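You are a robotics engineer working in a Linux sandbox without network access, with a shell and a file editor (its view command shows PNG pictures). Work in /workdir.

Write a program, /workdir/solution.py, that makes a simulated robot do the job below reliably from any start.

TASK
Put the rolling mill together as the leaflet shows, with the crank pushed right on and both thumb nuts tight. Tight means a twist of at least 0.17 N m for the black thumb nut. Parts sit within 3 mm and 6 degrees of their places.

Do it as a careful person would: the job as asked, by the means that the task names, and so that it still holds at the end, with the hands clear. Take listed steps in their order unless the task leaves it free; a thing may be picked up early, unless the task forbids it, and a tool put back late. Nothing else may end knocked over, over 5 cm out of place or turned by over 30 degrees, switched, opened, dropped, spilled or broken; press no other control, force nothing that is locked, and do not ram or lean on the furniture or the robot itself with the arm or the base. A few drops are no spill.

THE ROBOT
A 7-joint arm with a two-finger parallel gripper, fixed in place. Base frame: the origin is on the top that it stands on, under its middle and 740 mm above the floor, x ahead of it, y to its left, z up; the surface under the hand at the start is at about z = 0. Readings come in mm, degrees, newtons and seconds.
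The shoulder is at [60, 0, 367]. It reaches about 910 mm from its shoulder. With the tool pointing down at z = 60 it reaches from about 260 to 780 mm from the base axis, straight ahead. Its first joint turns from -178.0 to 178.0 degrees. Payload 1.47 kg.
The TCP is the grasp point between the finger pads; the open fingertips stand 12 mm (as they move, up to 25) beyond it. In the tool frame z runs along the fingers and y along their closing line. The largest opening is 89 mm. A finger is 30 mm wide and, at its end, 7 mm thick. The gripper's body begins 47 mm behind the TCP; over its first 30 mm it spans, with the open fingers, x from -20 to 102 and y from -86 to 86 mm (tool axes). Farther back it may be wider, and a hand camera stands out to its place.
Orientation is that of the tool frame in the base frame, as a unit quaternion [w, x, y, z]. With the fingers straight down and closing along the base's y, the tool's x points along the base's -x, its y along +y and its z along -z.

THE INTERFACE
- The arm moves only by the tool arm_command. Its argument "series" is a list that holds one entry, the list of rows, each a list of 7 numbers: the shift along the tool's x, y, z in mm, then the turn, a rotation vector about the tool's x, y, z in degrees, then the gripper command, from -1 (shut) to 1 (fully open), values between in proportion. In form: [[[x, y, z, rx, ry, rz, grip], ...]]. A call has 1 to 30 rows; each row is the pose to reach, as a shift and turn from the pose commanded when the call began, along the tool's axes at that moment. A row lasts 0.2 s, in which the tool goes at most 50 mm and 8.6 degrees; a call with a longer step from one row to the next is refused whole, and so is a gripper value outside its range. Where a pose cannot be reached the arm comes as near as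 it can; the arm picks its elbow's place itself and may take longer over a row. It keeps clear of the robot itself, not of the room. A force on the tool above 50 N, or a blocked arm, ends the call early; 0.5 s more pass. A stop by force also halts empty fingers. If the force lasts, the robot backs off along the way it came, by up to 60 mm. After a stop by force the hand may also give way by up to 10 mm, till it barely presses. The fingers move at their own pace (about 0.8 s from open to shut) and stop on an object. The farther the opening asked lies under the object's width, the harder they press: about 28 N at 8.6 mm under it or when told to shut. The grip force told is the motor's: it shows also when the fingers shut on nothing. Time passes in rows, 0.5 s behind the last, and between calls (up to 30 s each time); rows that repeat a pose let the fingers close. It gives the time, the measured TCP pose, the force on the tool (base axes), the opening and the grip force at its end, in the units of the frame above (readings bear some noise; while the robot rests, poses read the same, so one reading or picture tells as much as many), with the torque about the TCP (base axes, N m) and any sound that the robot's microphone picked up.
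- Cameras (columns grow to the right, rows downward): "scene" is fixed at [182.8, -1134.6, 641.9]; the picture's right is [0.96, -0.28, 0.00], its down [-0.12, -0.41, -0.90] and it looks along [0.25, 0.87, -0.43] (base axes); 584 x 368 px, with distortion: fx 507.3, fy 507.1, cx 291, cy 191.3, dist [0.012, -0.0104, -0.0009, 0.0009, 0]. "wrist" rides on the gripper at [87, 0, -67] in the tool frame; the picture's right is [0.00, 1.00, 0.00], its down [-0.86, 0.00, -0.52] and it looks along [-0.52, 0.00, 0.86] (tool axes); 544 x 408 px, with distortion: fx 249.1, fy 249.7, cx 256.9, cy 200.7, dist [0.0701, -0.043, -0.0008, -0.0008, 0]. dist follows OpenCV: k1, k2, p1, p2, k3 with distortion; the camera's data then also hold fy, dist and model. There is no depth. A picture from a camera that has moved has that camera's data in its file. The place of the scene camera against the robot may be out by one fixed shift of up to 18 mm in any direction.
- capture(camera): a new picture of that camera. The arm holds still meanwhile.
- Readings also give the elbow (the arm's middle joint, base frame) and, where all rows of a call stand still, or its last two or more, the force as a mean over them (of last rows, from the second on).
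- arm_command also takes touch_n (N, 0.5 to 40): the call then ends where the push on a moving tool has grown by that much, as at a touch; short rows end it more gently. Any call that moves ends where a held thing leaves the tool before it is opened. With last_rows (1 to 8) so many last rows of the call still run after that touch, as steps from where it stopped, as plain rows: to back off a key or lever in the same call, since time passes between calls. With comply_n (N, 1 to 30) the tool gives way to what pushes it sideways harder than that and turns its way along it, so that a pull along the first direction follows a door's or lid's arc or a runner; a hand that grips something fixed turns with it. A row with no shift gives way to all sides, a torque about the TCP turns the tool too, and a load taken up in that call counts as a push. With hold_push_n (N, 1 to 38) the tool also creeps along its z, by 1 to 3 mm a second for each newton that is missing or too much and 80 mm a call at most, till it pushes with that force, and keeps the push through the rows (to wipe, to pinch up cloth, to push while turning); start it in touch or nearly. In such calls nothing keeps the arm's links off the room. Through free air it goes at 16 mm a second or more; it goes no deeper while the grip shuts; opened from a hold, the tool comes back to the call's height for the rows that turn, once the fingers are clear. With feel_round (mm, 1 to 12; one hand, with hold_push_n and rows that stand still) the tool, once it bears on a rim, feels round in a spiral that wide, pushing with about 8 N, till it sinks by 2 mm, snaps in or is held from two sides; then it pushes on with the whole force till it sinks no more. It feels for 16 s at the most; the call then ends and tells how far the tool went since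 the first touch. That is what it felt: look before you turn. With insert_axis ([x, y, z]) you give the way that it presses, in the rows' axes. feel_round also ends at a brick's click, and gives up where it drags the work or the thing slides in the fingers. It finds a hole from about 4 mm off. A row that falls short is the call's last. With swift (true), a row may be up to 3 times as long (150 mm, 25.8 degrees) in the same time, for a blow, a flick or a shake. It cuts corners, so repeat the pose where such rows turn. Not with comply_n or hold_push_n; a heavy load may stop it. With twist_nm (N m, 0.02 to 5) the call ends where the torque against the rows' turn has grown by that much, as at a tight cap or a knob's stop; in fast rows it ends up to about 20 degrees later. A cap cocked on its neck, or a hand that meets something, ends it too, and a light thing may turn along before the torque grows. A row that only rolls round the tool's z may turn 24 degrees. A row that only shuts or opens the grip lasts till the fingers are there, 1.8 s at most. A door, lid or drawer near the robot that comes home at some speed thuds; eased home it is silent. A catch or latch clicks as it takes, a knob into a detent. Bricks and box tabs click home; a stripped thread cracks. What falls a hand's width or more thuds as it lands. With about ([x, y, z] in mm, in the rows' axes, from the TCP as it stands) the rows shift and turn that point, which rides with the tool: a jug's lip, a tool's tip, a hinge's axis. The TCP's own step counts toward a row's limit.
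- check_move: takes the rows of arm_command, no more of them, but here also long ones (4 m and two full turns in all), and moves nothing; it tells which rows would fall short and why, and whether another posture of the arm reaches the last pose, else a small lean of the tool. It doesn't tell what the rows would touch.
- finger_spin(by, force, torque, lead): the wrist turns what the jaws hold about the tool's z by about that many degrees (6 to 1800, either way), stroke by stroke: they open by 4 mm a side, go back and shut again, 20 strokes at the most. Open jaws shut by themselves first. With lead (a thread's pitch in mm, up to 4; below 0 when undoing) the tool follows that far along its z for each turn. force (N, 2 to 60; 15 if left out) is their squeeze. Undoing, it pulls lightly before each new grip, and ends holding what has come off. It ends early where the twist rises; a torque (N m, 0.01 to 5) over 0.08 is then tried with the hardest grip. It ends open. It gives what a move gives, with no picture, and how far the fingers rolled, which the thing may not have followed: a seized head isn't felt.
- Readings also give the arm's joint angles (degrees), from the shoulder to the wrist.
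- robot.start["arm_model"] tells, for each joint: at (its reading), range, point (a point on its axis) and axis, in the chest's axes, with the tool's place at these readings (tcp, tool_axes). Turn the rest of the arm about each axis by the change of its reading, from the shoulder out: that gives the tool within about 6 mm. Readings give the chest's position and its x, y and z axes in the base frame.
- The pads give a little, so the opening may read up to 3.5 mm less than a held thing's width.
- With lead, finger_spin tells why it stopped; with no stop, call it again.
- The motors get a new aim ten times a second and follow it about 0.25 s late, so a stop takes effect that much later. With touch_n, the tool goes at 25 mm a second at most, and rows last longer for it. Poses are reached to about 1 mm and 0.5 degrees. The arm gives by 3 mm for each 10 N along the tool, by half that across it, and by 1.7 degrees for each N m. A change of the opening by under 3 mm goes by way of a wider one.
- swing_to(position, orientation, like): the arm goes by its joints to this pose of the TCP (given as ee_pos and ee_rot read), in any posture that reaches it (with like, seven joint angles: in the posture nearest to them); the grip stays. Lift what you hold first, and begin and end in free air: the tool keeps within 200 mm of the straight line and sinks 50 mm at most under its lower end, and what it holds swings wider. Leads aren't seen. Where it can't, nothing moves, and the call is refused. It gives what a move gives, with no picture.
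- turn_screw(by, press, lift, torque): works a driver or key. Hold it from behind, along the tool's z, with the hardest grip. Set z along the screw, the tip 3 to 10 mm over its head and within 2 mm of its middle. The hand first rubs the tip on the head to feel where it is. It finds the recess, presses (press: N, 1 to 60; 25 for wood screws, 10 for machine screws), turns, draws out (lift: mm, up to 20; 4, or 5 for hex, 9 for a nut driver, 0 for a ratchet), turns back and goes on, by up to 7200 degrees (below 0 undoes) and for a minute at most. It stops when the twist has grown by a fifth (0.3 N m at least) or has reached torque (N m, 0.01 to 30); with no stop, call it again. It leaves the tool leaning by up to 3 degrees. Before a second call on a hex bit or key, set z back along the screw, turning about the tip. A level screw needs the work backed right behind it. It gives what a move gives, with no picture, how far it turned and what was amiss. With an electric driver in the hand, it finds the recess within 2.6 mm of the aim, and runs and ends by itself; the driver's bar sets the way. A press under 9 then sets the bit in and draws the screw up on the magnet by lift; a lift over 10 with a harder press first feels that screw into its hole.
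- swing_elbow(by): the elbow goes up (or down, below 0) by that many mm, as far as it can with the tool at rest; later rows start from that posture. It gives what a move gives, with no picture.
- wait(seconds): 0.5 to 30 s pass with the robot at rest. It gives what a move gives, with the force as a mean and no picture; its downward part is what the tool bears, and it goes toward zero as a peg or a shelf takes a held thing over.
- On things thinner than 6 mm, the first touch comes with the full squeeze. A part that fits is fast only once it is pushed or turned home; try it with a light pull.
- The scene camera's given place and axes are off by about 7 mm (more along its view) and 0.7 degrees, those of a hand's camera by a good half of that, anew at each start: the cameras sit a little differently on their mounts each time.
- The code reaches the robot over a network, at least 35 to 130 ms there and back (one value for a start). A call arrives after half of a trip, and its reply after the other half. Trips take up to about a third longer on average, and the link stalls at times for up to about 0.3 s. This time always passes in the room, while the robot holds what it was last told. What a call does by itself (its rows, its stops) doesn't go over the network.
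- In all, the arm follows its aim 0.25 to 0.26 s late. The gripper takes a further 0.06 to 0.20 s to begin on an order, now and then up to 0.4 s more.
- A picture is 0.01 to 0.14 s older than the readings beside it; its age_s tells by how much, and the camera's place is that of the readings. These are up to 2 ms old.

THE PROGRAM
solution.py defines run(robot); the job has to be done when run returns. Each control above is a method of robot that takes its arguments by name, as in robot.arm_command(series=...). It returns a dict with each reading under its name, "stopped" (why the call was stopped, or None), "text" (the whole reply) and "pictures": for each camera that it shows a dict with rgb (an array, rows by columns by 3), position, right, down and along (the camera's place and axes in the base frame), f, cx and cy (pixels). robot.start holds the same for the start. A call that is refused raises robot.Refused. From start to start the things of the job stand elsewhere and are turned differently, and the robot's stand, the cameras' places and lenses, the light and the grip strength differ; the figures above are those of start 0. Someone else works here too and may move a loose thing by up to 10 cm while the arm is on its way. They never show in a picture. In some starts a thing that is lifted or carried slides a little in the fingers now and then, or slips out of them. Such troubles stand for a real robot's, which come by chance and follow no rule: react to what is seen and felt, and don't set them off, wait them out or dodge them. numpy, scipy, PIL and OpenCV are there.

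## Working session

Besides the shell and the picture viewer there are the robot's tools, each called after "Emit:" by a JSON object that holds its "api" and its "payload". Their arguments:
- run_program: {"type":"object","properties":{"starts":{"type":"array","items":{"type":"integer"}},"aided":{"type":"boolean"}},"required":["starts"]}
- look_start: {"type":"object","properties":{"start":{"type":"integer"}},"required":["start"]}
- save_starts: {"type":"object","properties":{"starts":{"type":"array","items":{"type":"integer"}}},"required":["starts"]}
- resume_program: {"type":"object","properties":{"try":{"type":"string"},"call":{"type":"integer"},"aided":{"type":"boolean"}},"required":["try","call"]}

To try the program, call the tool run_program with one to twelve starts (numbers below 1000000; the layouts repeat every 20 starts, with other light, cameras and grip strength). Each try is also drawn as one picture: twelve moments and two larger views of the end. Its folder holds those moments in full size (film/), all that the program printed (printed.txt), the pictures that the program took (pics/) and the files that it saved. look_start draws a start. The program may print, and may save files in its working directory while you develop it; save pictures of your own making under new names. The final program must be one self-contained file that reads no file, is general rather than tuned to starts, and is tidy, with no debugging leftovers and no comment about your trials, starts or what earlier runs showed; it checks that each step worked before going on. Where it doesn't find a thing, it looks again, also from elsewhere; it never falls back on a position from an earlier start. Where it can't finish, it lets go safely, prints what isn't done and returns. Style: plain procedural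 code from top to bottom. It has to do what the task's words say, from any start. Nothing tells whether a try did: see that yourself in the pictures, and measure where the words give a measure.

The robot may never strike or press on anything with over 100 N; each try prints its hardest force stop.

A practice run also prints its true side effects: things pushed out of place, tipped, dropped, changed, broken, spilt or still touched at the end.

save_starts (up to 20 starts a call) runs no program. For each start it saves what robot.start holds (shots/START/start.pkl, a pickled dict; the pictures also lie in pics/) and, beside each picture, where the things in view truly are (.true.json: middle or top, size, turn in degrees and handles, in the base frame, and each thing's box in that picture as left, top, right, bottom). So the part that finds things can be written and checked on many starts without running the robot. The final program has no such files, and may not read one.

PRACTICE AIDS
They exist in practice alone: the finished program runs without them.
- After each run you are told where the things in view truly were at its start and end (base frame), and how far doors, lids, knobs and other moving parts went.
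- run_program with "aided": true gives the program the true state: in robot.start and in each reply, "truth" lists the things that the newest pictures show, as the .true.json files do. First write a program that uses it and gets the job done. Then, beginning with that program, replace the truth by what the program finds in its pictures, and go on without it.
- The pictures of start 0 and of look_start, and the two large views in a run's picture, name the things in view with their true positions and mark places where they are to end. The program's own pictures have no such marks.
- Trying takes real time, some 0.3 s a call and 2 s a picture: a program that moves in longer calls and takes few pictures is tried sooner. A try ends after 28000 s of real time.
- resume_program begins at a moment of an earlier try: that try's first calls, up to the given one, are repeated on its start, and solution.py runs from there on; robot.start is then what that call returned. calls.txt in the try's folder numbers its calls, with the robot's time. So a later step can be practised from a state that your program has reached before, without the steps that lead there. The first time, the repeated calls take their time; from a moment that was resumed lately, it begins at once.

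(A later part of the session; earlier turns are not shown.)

```bash
cd /workdir; ls; ls my src; wc -l src/*
```

```text
__pycache__
my
pics
runs
shots
solution.py
src
start0
my:
P5.pkl
P5b.pkl
ba.py
brief.sh
build.sh
col.sh
d5.py
d6.py
d_frame.py
d_parts.py
dev.py
devhooks.py
e1.py
e2.py
e3.py
e4.py
e5.py
ed1.py
ed2.py
ed3.py
ed4.py
el.py
fitdim.py
fixeasel.py
g1.py
g2.py
g3.py
g4.py
geo.py
h1.py
h2.py
h3.py
h4.py
i13.py
i13b.py
i13c.py
i13d.py
i13e.py
i_exp.py
k1.py
k2.py
k3.py
k4.py
l1.py
lint.py
load.py
m_collect.py
m_exp.py
m_mech.py
m_survey.py
mc.py
meas.py
mlib.py
mock.py
mont.py
mont0.png
mont1.png
mont2.png
nospin
notes.py
o1.txt
p1.py
p2.py
p3.py
pieces
q.py
r1.py
r2.py
scene.py
show.py
src_v1
sub.py
summ.py
summ2.py
t.png
t2.png
t3.png
t_ik.py
tj.py
tr.py
v1.py
v2.py
v3.py
v4.py
v5.py
v6.py
v7.py
x1.py

src:
a_head.py
b_solid.py
c_parts.py
d_find.py
d_match.py
d_sight.py
e_arm.py
f_look.py
g_plan.py
h_work.py
i_job.py
   63 src/a_head.py
  120 src/b_solid.py
  109 src/c_parts.py
  173 src/d_find.py
  173 src/d_match.py
   78 src/d_sight.py
  236 src/e_arm.py
   54 src/f_look.py
  142 src/g_plan.py
  249 src/h_work.py
  364 src/i_job.py
 1761 total
```

```bash
cd /workdir; cat src/a_head.py src/c_parts.py
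```

```text
"""Put the rolling mill together as its leaflet shows.

Lengths are in mm and angles in degrees. A pose is a 4x4 matrix. Every part is
a small model of convex solids; its pose is measured by laying the model's
edges over pictures of the hand camera.
"""
import functools
import itertools

import cv2
import numpy as np
from scipy import ndimage
from scipy.spatial import ConvexHull, KDTree
from scipy.spatial.transform import Rotation


# ---------------------------------------------------------------- geometry

X, Y, Z = np.eye(3)
inverse = np.linalg.inv


def unit(v):
    v = np.asarray(v, float)
    return v / (np.linalg.norm(v, axis=-1, keepdims=True) + 1e-12)


def shift(x=0.0, y=0.0, z=0.0):
    pose = np.eye(4)
    pose[:3, 3] = x, y, z
    return pose


def turn(vector):
    pose = np.eye(4)
    pose[:3, :3] = Rotation.from_rotvec(vector, degrees=True).as_matrix()
    return pose


def carry(pose, points):
    return np.asarray(points, float) @ pose[:3, :3].T + pose[:3, 3]


def turn_of(pose):
    return Rotation.from_matrix(pose[:3, :3]).as_rotvec(degrees=True)


def yaw_of(pose):
    return np.degrees(np.arctan2(pose[1, 0], pose[0, 0]))


def angle_between(a, b):
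    return np.degrees(np.arccos(np.clip(unit(a) @ unit(b), -1, 1)))


def part_of(step, share):
    return shift(*step[:3, 3] * share) @ turn(turn_of(step) * share)


def differ(a, b):
    """Distance and angle between two poses."""
    return np.linalg.norm(a[:3, 3] - b[:3, 3]), np.linalg.norm(turn_of(inverse(a) @ b))



# ------------------------------------------------------------------- parts

BOTH = (1, -1)
FULL_OPENING = 89.0
STAND_OFF = 77
LENS_ON_TOOL = shift(86.5, 0, -68) @ turn(Y * -31.1) @ turn(Z * 90)


def frame_solids():
    solids = [box(-86.5, 57.3, -61.3, 61.3, 0, 12.2), box(-77.2, -73.7, -23, 23, 12.2, 16), box(-53, -49.5, -23, 23, 12.2, 16)]
    for a in BOTH:
        solids += [box(32 * a, 47.8 * a, -13.7, 13.7, 12.2, 50), box(-32, 32, 40.8 * a, 49.8 * a, 12.2, 38.7),
                   box(-77.2, -49.5, 23 * a, 26.5 * a, 12.2, 16)]
        for b in BOTH:
            post = [oblong(32 * a, 47.8 * a, 13.7 * b, 49.8 * b, z) for z in (12.2, 122.1)]
            top = 148.4 if a == b else 134.6
            solids += [loft(post + [oblong(33.9 * a, 45.9 * a, 15.6 * b, 49.8 * b, 126)]),
                       rod("z", 40 * a, 40 * b, [(126, 2.65), (top, 2.65)], 12)]
    return solids


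def flanges(height):
    return [box(8.95 * a, 11.85 * a, 12.9 * b, 16.8 * b, 0, height) for a in BOTH for b in BOTH]


def bearing_solids():
    cheeks = [loft([oblong(-11.85, 11.85, inner * b, 12.9 * b, z) for inner, z in ((6.55, 0), (6.55, 27.3), (8.95, 31))])
              for b in BOTH]
    return [box(-11.85, 11.85, -6.55, 6.55, 0, 9.4)] + cheeks + flanges(31)


def roller_solids(end, lands):
    return [rod("x", 0, 0, [(-64, 16), (-54, 16)]), rod("x", 0, 0, [(-54, 5.9), (end, 5.9)], 12)] + [
        rod("x", 0, 0, [(a, 14.9), (b, 14.9)]) for a, b in lands]


def make_models():
    """Each kind of thing with its paint, the ways it may lie, and the turn about z that leaves it alike."""
    on_x, on_y, over = [turn(Y * 90 * a) for a in BOTH], [turn(X * 90 * a) for a in BOTH], turn(X * 180)
    stand = [box(-140, 140, -130, 220, 70, 100), rod("z", 0, 0, [(0, 125), (70, 125)], 12), rod("z", 60, 0, [(100, 64), (420, 64)], 12),
             rod("z", -100, 165, [(100, 40), (700, 40)], 12)]
    easel = loft([oblong(-210, 210, 0, 193, 0), oblong(-210, 210, 0, 193, 4), oblong(-210, 210, 150, 156, 270)])
    cradles = [box(35.5 * a, 44.5 * a, y + 6.5 * b, y + 13.5 * b, 8, 30) for a in BOTH for b in BOTH for y in (35, 100)]
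    rests = [box(-120, -5, y - 4, y + 4, 8, 16) for y in (40, 100)] + [rod("z", x, y, [(8, 9), (16, 9)], 12)
                                                                       for x, y in ((85, -75), (0, -40), (-85, -40))]
    rests += [box(29, 41, 56, 84, 8, 80), rod("x", 70, 66.6, [(41, 5), (67, 5)], 12), rod("z", 85, -75, [(16, 3), (24, 3)], 12)]
    lands = [(-27, -20.5), (-14.5, -9.8), (-5.2, 0.1), (3.2, 7.3), (9.8, 27)]
    guard = [box(-9.25, -6.95, -22, 22, 0, 108), box(-6.95, 9.25, -19.7, 19.7, 105.7, 108)]
    guard += [box(-6.95, 9.25, 19.7 * b, 22 * b, 0, 108) for b in BOTH]
    plate = [box(-29, 29, -18, 18, 0, 10)] + [box(29 * a, 51 * a, -51, 51, 0, 10) for a in BOTH]
    plate += [rod("z", x, 0, [(10, 3.9), (23.5, 3.9)], 12) for x in (-40, 0, 40)]
    plate_holes = [rod("z", 40 * a, 40 * b, [(0, 3.5), (10, 3.5)], 12) for a in BOTH for b in BOTH]
    tee = [rod("x", 0, 46.1, [(-27.9, 6), (27.9, 6)], 16), rod("z", 0, 0, [(10, 7.2), (42, 7.2)], 12)]
    crank = [rod("x", 0, 0, [(-12.35, 11), (12.35, 11)]), box(-5.5, 1.5, -5.4, 5.4, -47, -9),
             rod("x", 0, -39.7, [(1.5, 6.9), (36.5, 6.9)], 12)]
    bores = [rod("x", 0, 0, [(0, 6.3), (12.35 * a, 6.3)], 12) for a in BOTH]
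    nut = [rod("z", 0, 0, [(5.5, 12.2), (15, 12.2)]), rod("z", 0, 0, [(0, 5.5), (5.5, 5.5)], 12)]
    return {
        "frame": make_model(frame_solids(), spacing=3, paint="blue", painted=15),
        "stand": make_model(stand, spacing=5),
        "leaflet": make_model([loft([oblong(-210, 210, 0, 4, 4), oblong(-210, 210, 150, 154, 268)])], spacing=6),
        "easel": make_model([easel], spacing=6),
        "roller tray": make_model([box(-130, 130, -145, 145, 0, 8)] + cradles, [box(-123, 123, -138, 138, 0, 8)], spacing=4),
        "gear tray": make_model([box(-135, 135, -145, 145, 0, 8)] + rests, [box(-128, 128, -138, 138, 0, 8)], spacing=4),
        "plate": make_model(plate, plate_holes, spacing=2, paint="blue", painted=3, period=180, falls=[turn(X * 165), on_x[0]]),
        "guard": make_model(guard, spacing=2, paint="yellow", painted=4, falls=on_x + on_y),
        "gear": make_model([rod("z", 0, 0, [(0, 24), (10, 24)], 36)], [rod("z", 0, 0, [(0, 4.3), (10, 4.3)], 12)],
                           cog(24, 22.6, 25.5), paint="yellow", period=15),
        "handle": make_model(tee + [rod("z", 0, 0, [(0, 16), (10, 16)])], (), tee + cog(16, 14.6, 17.5),
                             paint="red", period=180, falls=[turn(X * 103)]),
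        "long roller": make_model(roller_solids(80, [(-27, 27)]), paint="dark"),
        "long shaft": make_model([rod("x", 0, 0, [(56, 5.9), (80, 5.9)], 12)]),
        "grooved roller": make_model(roller_solids(52, lands), paint="dark"),
        "crank": make_model(crank, bores, paint="dark", falls=[turn(X * 96 * a) for a in BOTH] + [turn(Y * -80)]),
        "bearing": make_model(bearing_solids(), paint="bronze", painted=3, period=180, falls=[on_x[0], on_y[0], over]),
        "pressure block": make_model([box(-11.85, 11.85, -12.9, 12.9, 0, 12)] + flanges(12), paint="dark", period=180,
                                     falls=[on_x[0], on_y[0]]),
        "nut": make_model(nut, [rod("z", 0, 0, [(5, 3), (15, 3)], 12)], paint="dark", period=0,
                          falls=[turn(X * 50), on_y[0], over]),
    }


MODELS = make_models()


def fingertip(gap):
    """How far the fingertips stand beyond the TCP."""
    return np.sqrt(55 ** 2 - (gap / 2 - 9) ** 2) - 30


def finger_solids(gap):
    tip, side = fingertip(gap), gap / 2
    solids = []
    for b in BOTH:
        solids += [loft([oblong(-15, 15, side * b, (side + thick) * b, tip - back) for thick, back in ((7, 0), (13, 17), (13, 38))]),
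                   loft([oblong(-17, 17, side * b, (side + 14) * b, tip - 38), oblong(-19, 19, side * b, (side + 42) * b, tip - 61),
                         oblong(-19, 19, 0, 58 * b, -100)])]
    return solids


PALM = [loft([oblong(-20, 20, -50, 50, -47), oblong(-34, 34, -50, 50, -110)]), box(58, 103, -23, 23, -115, -56),
        box(-56, -30, -22, 22, -118, -68), box(-40, 62, -42, 42, -190, -108)]


@functools.cache
def hand_model(gap):
    return make_model(finger_solids(gap) + PALM, spacing=1.6)
```

```bash
cd /workdir; cat src/b_solid.py src/e_arm.py
```

```text
# ------------------------------------------------------------------ solids

def loft(rings):
    """A convex solid through parallel rings of corners: its faces and edges."""
    rings = np.array(rings, float)
    n = rings.shape[1]
    middle = rings.mean((0, 1))
    following = np.roll(rings, -1, 1)
    sides = unit(np.cross(following[1:] - rings[:-1], rings[1:] - following[:-1]))
    sides *= np.sign(np.sum(sides * (rings[:-1] - middle), -1, keepdims=True))
    cap = unit(np.cross(rings[0, 1] - rings[0, 0], rings[0, 2] - rings[0, 1]))
    cap *= np.sign(cap @ (rings[-1, 0] - middle))
    bands = np.concatenate([np.tile(-cap, (1, n, 1)), sides, np.tile(cap, (1, n, 1))])
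    normals = np.vstack([-cap, cap, sides.reshape(-1, 3)])
    anchors = np.vstack([rings[0, 0], rings[-1, 0], rings[:-1].reshape(-1, 3)])
    around = np.stack([rings, following, bands[:-1], bands[1:]], 2).reshape(-1, 4, 3)
    along = np.stack([rings[:-1], rings[1:], sides, np.roll(sides, 1, 1)], 2).reshape(-1, 4, 3)
    return dict(corners=rings.reshape(-1, 3), normals=normals, offsets=np.sum(normals * anchors, 1),
                low=rings.min((0, 1)), high=rings.max((0, 1)), edges=np.vstack([around, along]),
                smooth=np.r_[np.zeros(len(around), bool), np.full(len(along), n > 8)])


def oblong(x0, x1, y0, y1, z):
    return [(x0, y0, z), (x1, y0, z), (x1, y1, z), (x0, y1, z)]


def box(x0, x1, y0, y1, z0, z1):
    return loft([oblong(x0, x1, y0, y1, z0), oblong(x0, x1, y0, y1, z1)])


def rod(axis, u, v, profile, n=24):
    """A turned solid along x or z through (u, v); the profile lists (place, radius)."""
    a = np.arange(n) * 2 * np.pi / n
    rings = [np.c_[u + r * np.cos(a), v + r * np.sin(a), np.full(n, h)] for h, r in profile]
    return loft([ring if axis == "z" else ring[:, [2, 0, 1]] for ring in rings])


def cog(teeth, root, tip):
    """A gear wheel, 10 high: a disc, and a bar for each pair of opposite teeth."""
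    pitch = 360 / teeth
    tooth = [(root, -0.4), (tip, -0.13), (tip, 0.13), (root, 0.4)]
    bars = [[[carry(turn(Z * (side + pitch * (k + 0.35 + aside))), (r, 0, z)) for side in (0, 180) for r, aside in tooth]
             for z in (0, 10)] for k in range(teeth // 2)]
    return [rod("z", 0, 0, [(0, root), (10, root)])] + [loft(bar) for bar in bars]


def depth_in(solids, points):
    """How deep points lie in a set of solids; below zero, about how far outside."""
    return np.max([np.min(s["offsets"] - points @ s["normals"].T, -1) for s in solids], 0)


def hidden(solids, points, eye):
    """Which points have one of the solids between them and the eye."""
    rays = eye - points
    near = 0.4 / np.linalg.norm(rays, axis=1)
    behind = np.zeros(len(points), bool)
    for s in solids:
        room = s["offsets"] - 0.02 - points @ s["normals"].T
        rate = rays @ s["normals"].T
        meet = room / np.where(rate == 0, 1e-9, rate)
        enter = np.maximum(np.where(rate < 0, meet, 0).max(1), near)
        behind |= enter < np.where(rate >= 0, meet, 1).min(1)
    return behind


def make_model(solids, holes=(), shown=None, spacing=1.5, paint=None, painted=1, period=360, falls=()):
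    """Solids with points along their open edges, or along those of finer solids that are shown in their stead.
    Holes give only the rim at their far end."""
    shown = shown or solids
    rims = [h["edges"][len(h["corners"]) // 2:len(h["corners"])] for h in holes]
    edges = np.vstack([s["edges"] for s in shown] + rims)
    smooth = np.concatenate([s["smooth"] for s in shown] + [np.zeros(len(r), bool) for r in rims])
    counts = np.maximum(1, np.round(np.linalg.norm(edges[:, 1] - edges[:, 0], axis=1) / spacing)).astype(int)
    index = np.repeat(np.arange(len(edges)), counts)
    share = np.concatenate([(np.arange(c) + 0.5) / c for c in counts])
    start, end, left, right = edges[index].transpose(1, 0, 2)
    points = start + (end - start) * share[:, None]
    tangents = unit(end - start)
    is_rim = index >= len(edges) - sum(map(len, rims))
    left = np.where(is_rim[:, None], right, left)
    around = [points + 0.1 * (np.cos(a) * left + np.sin(a) * np.cross(tangents, left))
              for a in (np.arange(16) + 0.5) * np.pi / 8]
    filled = sum(depth_in(shown, ring) > 0 for ring in around)
    keep = is_rim | np.where(smooth[index], filled <= 8, (filled != 8) & (filled < 15))
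    corners = np.vstack([s["corners"] for s in solids])
    middle = (corners.min(0) + corners.max(0)) / 2
    skin = np.vstack([corners, points[keep & (depth_in(solids, points) > -0.1)]])
    skin = skin[np.sort(np.unique(np.round(skin / (2.5 * spacing)), axis=0, return_index=True)[1])]
    core = np.vstack([(s["corners"] + s["corners"].mean(0)) / 2 for s in solids[:painted]])
    return dict(solids=solids, shown=shown, points=points[keep], tangents=tangents[keep], left=left[keep], right=right[keep],
                smooth=smooth[index][keep], corners=corners, skin=skin, middle=middle, half=corners.max(0) - middle,
                radius=np.linalg.norm(corners - middle, axis=1).max(), sights={}, core=core,
                paint=paint, period=period, rests=[np.eye(4), *falls])


def edges_in_sight(model, eye):
    """Indices of the edge points that are seen from an eye."""
    rays = eye - model["points"]
    left, right = np.sum(model["left"] * rays, 1) > 0, np.sum(model["right"] * rays, 1) > 0
    facing = np.flatnonzero(np.where(model["smooth"], left != right, left | right))
    return facing[~hidden(model["shown"], model["points"][facing], eye)]


def distances(model, poses, other, pose, most=25.0):
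    """About how far a model at each of the poses stays from another model; below zero where they meet."""
    least = np.full(len(poses), most)
    relative = inverse(pose) @ poses
    apart = np.abs(relative[:, :3, :3] @ model["middle"] + relative[:, :3, 3] - other["middle"]) - other["half"]
    close = np.flatnonzero(np.linalg.norm(np.maximum(apart, 0), axis=1) < model["radius"] + most)
    for part in np.array_split(close, len(close) // 40 + 1):
        for a, b, at in ((model, other, relative[part]), (other, model, inverse(relative[part]))):
            points = a["skin"] @ at[:, :3, :3].transpose(0, 2, 1) + at[:, None, :3, 3]
            for solid in b["solids"]:
                within = (points > solid["low"] - most) & (points < solid["high"] + most)
                i, j = np.nonzero(within[..., 0] & within[..., 1] & within[..., 2])
                if len(i):
                    np.minimum.at(least, part[i], -depth_in([solid], points[i, j]))
    return least

# --------------------------------------------------------------------- arm

class Trouble(Exception):
    """A step could not be done as planned."""


awkward = []


def shunned(tools):
    """A cost for tool poses like those that have given trouble."""
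    costs = np.zeros(tools.shape[:-2])
    for tool in awkward:
        near = np.linalg.norm(tools[..., :3, 3] - tool[:3, 3], axis=-1) < STAND_OFF + 25
        costs += 4 * (near & (np.sum(tools[..., :3, :3] * tool[:3, :3], (-2, -1)) > 2.85))
    return costs


def reading(reply):
    """Keep what a reply tells about the arm."""
    w, x, y, z = reply["ee_rot"]
    tool = shift(*reply["ee_pos"] - now["bias"])
    tool[:3, :3] = Rotation.from_quat([x, y, z, w]).as_matrix()
    now.update(tool=tool, gap=reply["finger_gap"], joints=np.array(reply["joint angles"], float), elbow=reply["elbow"],
               force=np.array(reply.get("mean force", reply["ft_force"]), float), stopped=reply["stopped"])
    now["thuds"] += "thud" in reply["text"]
    return reply


def arm_poses(joints):
    """For rows of joint angles: the tool's poses, and each joint's point and axis."""
    arm = now["arm"]
    chain = np.tile(now["chest"], (len(joints), 1, 1))
    points, axes = [], []
    for i, (point, axis) in enumerate(zip(np.array(arm["point"]), unit(arm["axis"]))):
        points.append(chain[:, :3, :3] @ point + chain[:, :3, 3])
        axes.append(chain[:, :3, :3] @ axis)
        link = np.tile(np.eye(4), (len(joints), 1, 1))
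        link[:, :3, :3] = Rotation.from_rotvec(np.outer(joints[:, i] - arm["at"][i], axis), degrees=True).as_matrix()
        link[:, :3, 3] = point - link[:, :3, :3] @ point
        chain = chain @ link
    tool = shift(*arm["tcp"])
    tool[:3, :3] = np.transpose(arm["tool_axes"])
    return chain @ tool, np.stack(points, 1), np.stack(axes, 1)


def postures(poses, seed=None):
    """Joint angles for tool poses, with the elbow up, and whether each is reached with room to spare."""
    poses = np.asarray(poses)
    low, high = np.transpose(now["arm"]["range"]) + np.array([[8, 5, 110, 40, 60, 25, 7], [-8, -5, -110, -4, -60, -25, -7]])
    if seed is None:
        wrist = poses[:, :3, 3] - 247 * poses[:, :3, 2] - now["shoulder"]
        bearing = np.degrees(np.arctan2(wrist[:, 1], wrist[:, 0]))
        joints = np.tile([0.0, 15, 0, 110, 0, 55, 0], (len(poses), 1))
        joints[:, 0] = bearing
        facing = np.degrees(np.arctan2(poses[:, 1, 0] + poses[:, 0, 1], poses[:, 0, 0] - poses[:, 1, 1]))
        joints[:, 6] = (bearing - facing + 180) % 360 - 180
    else:
        joints = np.array(np.broadcast_to(seed, (len(poses), 7)))
    for _ in range(24):
        joints = np.clip(joints, low, high)
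        tools, points, axes = arm_poses(joints)
        twist = Rotation.from_matrix(poses[:, :3, :3] @ tools[:, :3, :3].transpose(0, 2, 1)).as_rotvec()
        miss = np.c_[poses[:, :3, 3] - tools[:, :3, 3], 250 * twist]
        if np.abs(miss).max() < 0.2:
            break
        rates = np.concatenate([np.cross(axes, tools[:, None, :3, 3] - points), 250 * axes], 2)
        stiffness = np.where((joints <= low) | (joints >= high), 1e3, [1, 1, 8, 1, 1, 1, 1]) * 60.0
        normal = rates @ rates.transpose(0, 2, 1) + stiffness[:, :, None] * np.eye(7)
        step = np.degrees(np.linalg.solve(normal, rates @ miss[:, :, None])[:, :, 0])
        joints = joints + step / np.maximum(1, np.abs(step).max(1, keepdims=True) / 25)
    return np.clip(joints, low, high), np.abs(miss).max(1) < 1.5


def posture_at(pose):
    return postures([pose])[0][0]


def room(poses, joints, gap, others, held=None, most=25.0):
    """For each tool pose, how far arm, hand and held part stay from the table and other things, up to a limit."""
    poses = np.asarray(poses)
    bodies = [(hand_model(round(gap)), poses)] + ([(MODELS[held["kind"]], poses @ held["grip"])] if held else [])
    least = np.full(len(poses), float(most))
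    for model, at in bodies:
        least = np.minimum(least, (at[:, 2, :3] @ model["corners"].T).min(1) + at[:, 2, 3])
        for thing in others:
            least = np.minimum(least, distances(model, at, MODELS[thing["kind"]], thing["pose"], float(most)))
    if joints is None:
        return least
    _, points, axes = arm_poses(joints)
    balls = [(poses[:, :3, 3] - back * poses[:, :3, 2], 48) for back in (200, 247)]
    balls += [(points[:, 4] - back * axes[:, 4], 62) for back in (0, 60, 120, 180, 240, 300)]
    for centres, radius in balls:
        least = np.minimum(least, centres[:, 2] - radius)
        for thing in others:
            if thing["kind"] in ("frame", "easel", "guard", "stand"):
                least = np.minimum(least, -inside(thing, centres) - radius)
    return least


def between(a, b, pace=46.0, turning=8.0):
    """Poses on the straight way from a to b, a row apart."""
    step = inverse(a) @ b
    n = max(1, int(np.ceil(max(np.linalg.norm(step[:3, 3]) / pace, np.linalg.norm(turn_of(step)) / turning))))
    return [a @ part_of(step, k / n) for k in range(1, n + 1)]


def follow(poses, opening=None, **options):
    """Send the tool through poses, one a row. True if it got to the last one."""
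    if opening is not None:
        now["opening"] = opening
    grip = float(np.clip(2 * now["opening"] / FULL_OPENING - 1, -1, 1))
    while poses:
        steps = [inverse(now["aim"]) @ pose for pose in poses[:30]]
        steps = list(itertools.takewhile(lambda step: np.linalg.norm(turn_of(step)) < 150, steps))
        rows = [[*map(float, step[:3, 3]), *map(float, turn_of(step)), grip] for step in steps]
        reading(now["robot"].arm_command(series=[rows], **options))
        now["aim"], poses = poses[len(steps) - 1], poses[len(steps):]
        slipped = now["held"] and abs(now["gap"] - now["held"]["gap"]) > 4
        if now["stopped"] or slipped or "hold_push_n" in options:
            now["aim"] = now["tool"]
        if slipped:
            raise Trouble("it slipped in the fingers or out of them")
        if now["stopped"]:
            return False
    now["aim"] = now["aim"] @ part_of(inverse(now["aim"]) @ now["tool"], 0.3)
    return True


def straight(goal, opening=None, pace=46.0, **options):
    return follow(between(now["aim"], goal, pace), opening, **options)


def azimuth_of(point):
    return np.degrees(np.arctan2(*(point[:2] - now["shoulder"][:2])[::-1]))


def raised(pose, joints, height):
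    """The posture with the tool lifted to a height, and drawn in from the ends of its reach."""
    out = (pose[:3, 3] - now["shoulder"]) * (1, 1, 0)
    lift = max(0, height - pose[2, 3])
    move = unit(out) * np.clip(np.clip(np.linalg.norm(out), 290, 700) - np.linalg.norm(out), -lift / 3, lift / 2) + lift * Z
    return postures([shift(*move) @ pose], joints)[0][0]


def way_through(stops):
    """Postures a row apart on the way through the given ones, and the tool's poses at them."""
    fine = np.vstack([np.linspace(a, b, 60, endpoint=False) for a, b in zip(stops, stops[1:])] + [stops[-1]])
    tools = arm_poses(fine)[0]
    steps = inverse(tools[:-1]) @ tools[1:]
    rows = np.maximum(np.linalg.norm(steps[:, :3, 3], axis=1) / 45, np.degrees(Rotation.from_matrix(steps[:, :3, :3]).magnitude()) / 7.8)
    clock = np.r_[0, np.cumsum(rows + 1e-9)]
    times = np.linspace(0, clock[-1], int(np.ceil(clock[-1])) + 1)
    joints = np.transpose([np.interp(times, clock, angle) for angle in fine.T])
    return joints, arm_poses(joints)[0]


def route(goal, joints, opening=None):
    """Take the tool to a pose by the lowest way that is free."""
    start, gap = now["aim"], now["opening"] if opening is None else opening
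    gap = now["gap"] if now["held"] else gap
    first = posture_at(start)
    need = min(20, room([start, goal], np.array([first, joints]), gap, things, now["held"]).min() - 1.5)
    near = np.linalg.norm((goal - start)[:2, 3]) < 130
    best = None
    for height in [0] * int(near) + [190, 250, 320, 380, 440]:
        way, poses = way_through([first, raised(start, first, height), raised(goal, joints, height), joints])
        least = room(np.vstack([poses, arm_poses((way[1:] + way[:-1]) / 2)[0]]), np.vstack([way, (way[1:] + way[:-1]) / 2]), gap, things, now["held"]).min()
        if best is None or least > best[0]:
            best = least, poses
        if least >= need:
            break
    least, poses = best
    if least < min(need, 4):
        awkward.append(goal)
        raise Trouble("no free way")
    before, after, n = inverse(poses[0]) @ start, inverse(poses[-1]) @ goal, len(poses) - 1
    if not follow([poses[k] @ part_of(before, 1 - k / n) @ part_of(after, k / n) for k in range(1, n + 1)], opening):
        awkward.append(goal)
        raise Trouble(f"stopped on the way: {now['stopped']}")


def upright_tool(azimuth, radius, height, twist):
    """The tool pointing down; with no twist its camera is on the side away from the robot."""
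    return shift(*now["shoulder"][:2], height) @ turn(Z * azimuth) @ shift(radius) @ turn(Z * twist) @ turn(X * 180)


def take_posture():
    """Rise above everything and swing the arm into its elbow-up posture."""
    log("POSTURE", now["joints"].round())  #dev
    if now["tool"][2, 3] > 280:
        straight(shift(z=max(0, 420 - now["tool"][2, 3])) @ now["aim"])
    else:
        joints = raised(now["aim"], posture_at(now["aim"]), 420)
        route(arm_poses(joints[None])[0][0], joints)
    for radius in (320, 420, 520) if now["tool"][2, 3] > 370 else ():
        pose = upright_tool(np.clip(azimuth_of(now["tool"][:3, 3]) + 5, -75, 75), radius, 420, 0)
        x, y, z, w = Rotation.from_matrix(pose[:3, :3]).as_quat()
        try:
            reading(now["robot"].swing_to(position=pose[:3, 3].tolist(), orientation=[w, x, y, z], like=posture_at(pose).tolist()))
        except now["robot"].Refused:
            log("  refused", radius)  #dev
            continue
        now["aim"] = now["tool"]
        break


def travel(goal, joints, opening=None):
    """Take the tool to a pose, and keep the elbow up."""
    if abs(now["joints"][2]) > 56:
        take_posture()
    route(goal, joints, opening)
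    if differ(now["tool"], goal)[0] > 6:
        log("SHORT", np.round(differ(now["tool"], goal), 1), now["joints"].round(), joints.round())  #dev
        now["aim"] = now["tool"]
        take_posture()
        route(goal, joints, opening)
    if differ(now["tool"], goal)[0] > 6:
        now["aim"] = now["tool"]
        awkward.append(goal)
        raise Trouble("the arm falls short")
    sag = arm_poses(joints[None])[1][0, 3, 2] - now["elbow"][2]
    if sag > 30:
        reading(now["robot"].swing_elbow(by=float(sag)))
        log(f"  ELBOW {sag:.0f} -> {arm_poses(joints[None])[1][0, 3, 2] - now['elbow'][2]:.0f} {np.round(differ(now['tool'], goal), 1)} {now['stopped']}")  #dev


def begin(robot):
    """Note the arm's build and where it stands."""
    chest = shift(*robot.start["chest position"])
    chest[:3, :3] = np.transpose(robot.start["chest axes"])
    arm = robot.start["arm_model"]
    now.update(robot=robot, arm=arm, chest=chest, shoulder=carry(chest, arm["point"][0]), opening=FULL_OPENING, held=None, retreat=[], thuds=0)
    reading(robot.start)
    now["aim"] = now["tool"]
```

```bash
cd /workdir; cat src/g_plan.py src/f_look.py
```

```text
# ------------------------------------------------------------------ grasps

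# Where a part can be pinched: middle, closing line, width, and how much less it is liked.
HOLDS = {
    "bearing": [((0, 0, 22), X, 24, 0), ((0, 0, 12), X, 24, 1), ((0, 0, 16), Y, 34, 2)] + [((6 * a, 0, 21), Y, 34, 2.5) for a in BOTH],
    "pressure block": [((0, 0, 7), X, 24, 0), ((0, 0, 7), Y, 34, 2), ((0, 0, 6), Z, 12, 3)],
    "long roller": [((-4, 0, 0), Y, 30, 0)],
    "grooved roller": [((-7, 0, 0), Y, 30, 0)],
    "guard": [((-1, 0, 94), Y, 44, 0), ((0, 0, 90), X, 19, 2), ((0, 0, 14), Y, 44, 3)],
    "plate": [((0, 0, 6), Y, 36, 0), ((40, 35, 6), X, 22, 3), ((40, -35, 6), X, 22, 3)],
    "nut": [((0, 0, 10.5), Y, 25, 0), ((0, 0, 7.5), Z, 15, 3)],
    "gear": [((0, 0, 6.5), Y, 48, 0)],
    "handle": [((0, 0, 30), Y, 15, 0), ((0, 0, 46), X, 56, 2)] + [((0, 0, 6.5), carry(turn(Z * a), X), 33, 2) for a in range(0, 180, 30)],
    "crank": [((0, 0, 0), X, 25, 2), ((22, 0, -39.7), Z, 14, 3)] + [((3, 0, 0), carry(turn(X * a), Y), 22, 0) for a in range(-36, 37, 18)],
}
# Where that middle lies on the pads: how far from their end, how far aside, and how much less it is liked.
PAD_SPOTS = [(7, 0, 0), (4, 0, 0.5)] + [(deep, aside * a, cost) for a in BOTH for deep, aside, cost in
                                        ((6, 6, 0.6), (3, 7, 1.3), (4.5, 10, 1.5), (3, 12, 3))]
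ROUND = {"long roller": X, "grooved roller": X, "nut": Z, "gear": Z}


@functools.cache
def grasps(kind):
    """The tool's poses in a part's own axes, with the widths held and the costs."""
    tools, widths, costs = [], [], []
    for (middle, closing, width, cost), side, (deep, aside, more) in itertools.product(HOLDS[kind], BOTH, PAD_SPOTS):
        square = shift(*middle)
        ahead = X if closing[2] else -Z
        square[:3, :3] = np.transpose([np.cross(closing * side, ahead), closing * side, ahead])
        for angle in np.arange(0, 360, 10):
            tools.append(square @ turn(Y * angle) @ shift(aside, 0, deep - fingertip(width)))
            widths.append(width)
            costs.append(cost + more)
    return dict(tools=np.array(tools), widths=np.array(widths), costs=np.array(costs, float))


def one_grasp(tool, width):
    return dict(tools=tool[None], widths=np.array([width]), costs=np.zeros(1))


def rough_grasps(part):
    """Grasps that pinch a part from any side as it lies, for when none of its faces can be met squarely."""
    skin, middles = carry(part["pose"], MODELS[part["kind"]]["skin"]), {hold[0] for hold in HOLDS[part["kind"]]}
    tools, widths, costs = [], [], []
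    for middle, yaw, lean in itertools.product(middles, range(0, 360, 15), range(-60, 61, 15)):
        square = shift(*carry(part["pose"], middle)) @ turn(Z * yaw) @ turn(Y * (180 + lean))
        for deep, aside, cost in PAD_SPOTS:
            points = carry(inverse(square), skin) - (aside, 0, deep)
            points = points[(np.abs(points[:, 0]) < 15) & (np.abs(points[:, 2] + 19) < 19)]
            low, high = (points[:, 1].min(), points[:, 1].max()) if len(points) else (0, 0)
            if 8 < high - low < 70:
                skew = angle_between(points[points[:, 1] > high - 1.5].mean(0) - points[points[:, 1] < low + 1.5].mean(0), Y)
                tools.append(inverse(part["pose"]) @ square @ shift(aside, (low + high) / 2, deep - fingertip(high - low)))
                widths.append(round(high - low))
                costs.append(cost + (skew / 12) ** 2 if skew < 40 else np.inf)
    return dict(tools=np.array(tools), widths=np.array(widths), costs=np.array(costs), rough=True)


def like_poses(kind, pose):
    """The poses in which a part looks and works the same."""
    step = 10 if "roller" in kind else MODELS[kind]["period"] or 10
    return [pose @ turn(ROUND.get(kind, Z) * angle) for angle in range(0, 360, step)]


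def holds_at(kind, poses, way, others, choice=None, fall=0):
    """The table of a choice of grasps (rows) on a part at any of the poses (columns), with a first guess at their costs.
    The way lists the shifts that take the part clear of its place. Fall is how far above it the part may be let go."""
    choice = choice or grasps(kind)
    sifted, slack = ({0}, 1.5) if len(choice["tools"]) == 1 else (set(), 0)
    tools = np.array(poses)[None] @ choice["tools"][:, None]
    along, places = tools[..., :3, 2], tools[..., :3, 3]
    lean = np.degrees(np.arccos(np.clip(-along[..., 2], -1, 1)))
    wrist = places - 247 * along - now["shoulder"]
    axial = np.sum(wrist * along, -1)
    stretch = np.hypot(axial, np.linalg.norm(wrist - axial[..., None] * along, axis=-1) - 76)
    facing = np.arctan2(tools[..., 1, 0] + tools[..., 0, 1], tools[..., 0, 0] - tools[..., 1, 1])
    twist = np.abs((np.degrees(np.arctan2(wrist[..., 1], wrist[..., 0]) - facing) + 180) % 360 - 180)
    x, y, z, height = np.moveaxis(tools[..., 2, :], -1, 0)
    widths = choice["widths"][:, None]
    clear = height - [min(8, carry(pose, MODELS[kind]["corners"])[:, 2].min()) for pose in poses]
    clear += np.min([fingertip(widths) * z - 15 * abs(x) - (widths / 2 + 7) * abs(y), 103 * x - 56 * z - 3, -56 * x - 68 * z - 3], 0)
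    rise = np.clip(2.5 - clear, 0, fall)
    tools[..., 2, 3] += rise
    costs = (lean / 30) ** 2 + (twist / 160) ** 4 + (np.maximum(stretch - 600, 0) / 35) ** 2 + rise / 3 + shunned(tools)
    costs[(lean > 66) | (twist > 167) | (stretch > 644) | (clear + rise < 1.2)] = np.inf
    return dict(kind=kind, poses=poses, way=way, others=others, choice=choice, tools=tools, guesses=costs,
                costs=costs.copy(), sifted=sifted, slack=slack, tried={})


def cramped(least):
    return np.where(least < 1.2, np.inf, np.maximum(0, 6 - least) ** 2 / 8)


def sift_holds(table, row):
    """Add to a grasp's guessed costs how cramped the shut hand is."""
    kind, width = table["kind"], table["choice"]["widths"][row]
    columns = np.flatnonzero(np.isfinite(table["costs"][row]))
    if distances(hand_model(width + 3), table["choice"]["tools"][row][None], MODELS[kind], np.eye(4), 3)[0] < 0.5:
        table["costs"][row] = np.inf
    else:
        table["costs"][row, columns] += cramped(room(table["tools"][row, columns], None, width, table["others"], most=6))
    table["sifted"].add(row)


def try_hold(table, row, column):
    """Check one entry of such a table for reach and room all the way in and out, and put its true cost in."""
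    kind, tool = table["kind"], table["tools"][row, column]
    grip, width = inverse(table["choice"]["tools"][row]), table["choice"]["widths"][row]
    part = dict(kind=kind, pose=tool @ grip)
    drawn = [shift(*step) @ tool for step in [(0, 0, 0), *table["way"]]]
    backs = [tool @ shift(z=-back) for back in (0, 10, 25, 50, STAND_OFF)]
    joints, reached = postures(drawn + backs)
    openings = np.minimum(width + np.array([18, 11, 6]), FULL_OPENING)
    rooms = np.zeros(len(openings))
    if reached.all():
        rooms += [room(backs, joints[len(drawn):], opening, table["others"] + [part], most=10).min() for opening in openings]
    best = np.argmax(rooms + 0.05 * openings)
    least = min(rooms[best], room(drawn, joints[:len(drawn)], width, table["others"], most=10).min())
    table["costs"][row, column] = table["guesses"][row, column] + cramped(least + table["slack"])
    table["tried"][row, column] = dict(pose=part["pose"], grip=grip, width=width, rough="rough" in table["choice"],
                                       column=column, opening=openings[best], way=table["way"],
                                       clear_posture=joints[len(drawn) - 1], back_posture=joints[-1])


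def choose_grasp(*tables, patience=600):
    """The best grasp that works in all the tables: its entry in each of them, or None."""
    for _ in range(patience):
        totals = tables[0]["choice"]["costs"] + sum(table["costs"].min(1) for table in tables)
        row = int(totals.argmin())
        if not np.isfinite(totals[row]):
            break
        entries = [(table, row, int(table["costs"][row].argmin())) for table in tables]
        unsifted = [table for table in tables if row not in table["sifted"]]
        untried = [entry for entry in entries if entry[1:] not in entry[0]["tried"]]
        if unsifted:
            sift_holds(unsifted[-1], row)
        elif untried:
            try_hold(*untried[-1])
        else:
            return [dict(table["tried"][row, column], cost=totals[row]) for table, row, column in entries]


# ----------------------------------------------------------------- looking

def snap():
    """A new picture. The camera's place also shows the steady offset of the tool's readings."""
    picture = make_picture(now["robot"].capture(camera="wrist")["pictures"]["wrist"], now["gap"])
    tool = picture["told"] @ inverse(LENS_ON_TOOL)
    now["bias"] = now["bias"] + 0.15 * (now["tool"] - tool)[:3, 3]
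    now["tool"] = tool
    return picture


ARCS = [(370, -90, range(-72, 79, 25)), (600, 0, range(70, -71, -20))]


def sweep(radius, twist, azimuths):
    """Pictures of the table from an arc that passes above the leaflet."""
    pictures = []
    for azimuth in azimuths:
        pose = upright_tool(azimuth, radius, 322, twist)
        travel(pose, posture_at(pose))
        pictures.append(snap())
    return pictures


def look_at(target, distance, earlier=(), apart=70):
    """Take a picture of a place from near by, from another side than the earlier pictures."""
    outward, screens = azimuth_of(target), [t for t in things if np.linalg.norm(centre_of(t) - target) > 12]
    around = target + 14 * np.vstack([np.eye(3), -np.eye(3)[:2]])
    poses, costs = [], []
    for bearing, slant, far in itertools.product(range(-150, 151, 30), (31.1, 47, -28), (1, 1.35)):
        lens = shift(*target) @ turn(Z * (outward + bearing)) @ turn(Y * (180 + slant)) @ turn(Z * -90) @ shift(z=-distance * far)
        sides = [angle_between((eye_of(p) - target)[:2], (lens[:3, 3] - target)[:2]) for p in earlier]
        poses.append(lens @ inverse(LENS_ON_TOOL))
        costs.append(differ(poses[-1], now["aim"])[1] / 40 + 6 * (far - 1) + {31.1: 0, 47: 1.5, -28: 2}[slant]
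                     + max(0, apart - min(sides, default=apart)) / 8 + 2 * screened(around, lens[:3, 3], screens).sum())
    joints, reached = postures(poses)
    reached &= np.abs(joints[:, 0]) < 92
    costs = np.array(costs) + np.abs(joints[:, 6] - now["joints"][6]) / 100 + shunned(np.array(poses)) + np.maximum(joints[:, 3] - 150, 0) / 5
    gap = now["gap"] if now["held"] else FULL_OPENING
    for k in np.flatnonzero(reached)[np.argsort(costs[reached])]:
        if room(poses[k][None], joints[k][None], gap, things, now["held"])[0] > 18:
            travel(poses[k], joints[k], None if now["held"] else gap)
            return snap()
    raise Trouble("no free view")


def views_of(place, count, distance, apart):
    """Pictures of a place from several sides."""
    views = []
    for _ in range(count):
        views.append(look_at(place, distance, views, apart))
    return views
```

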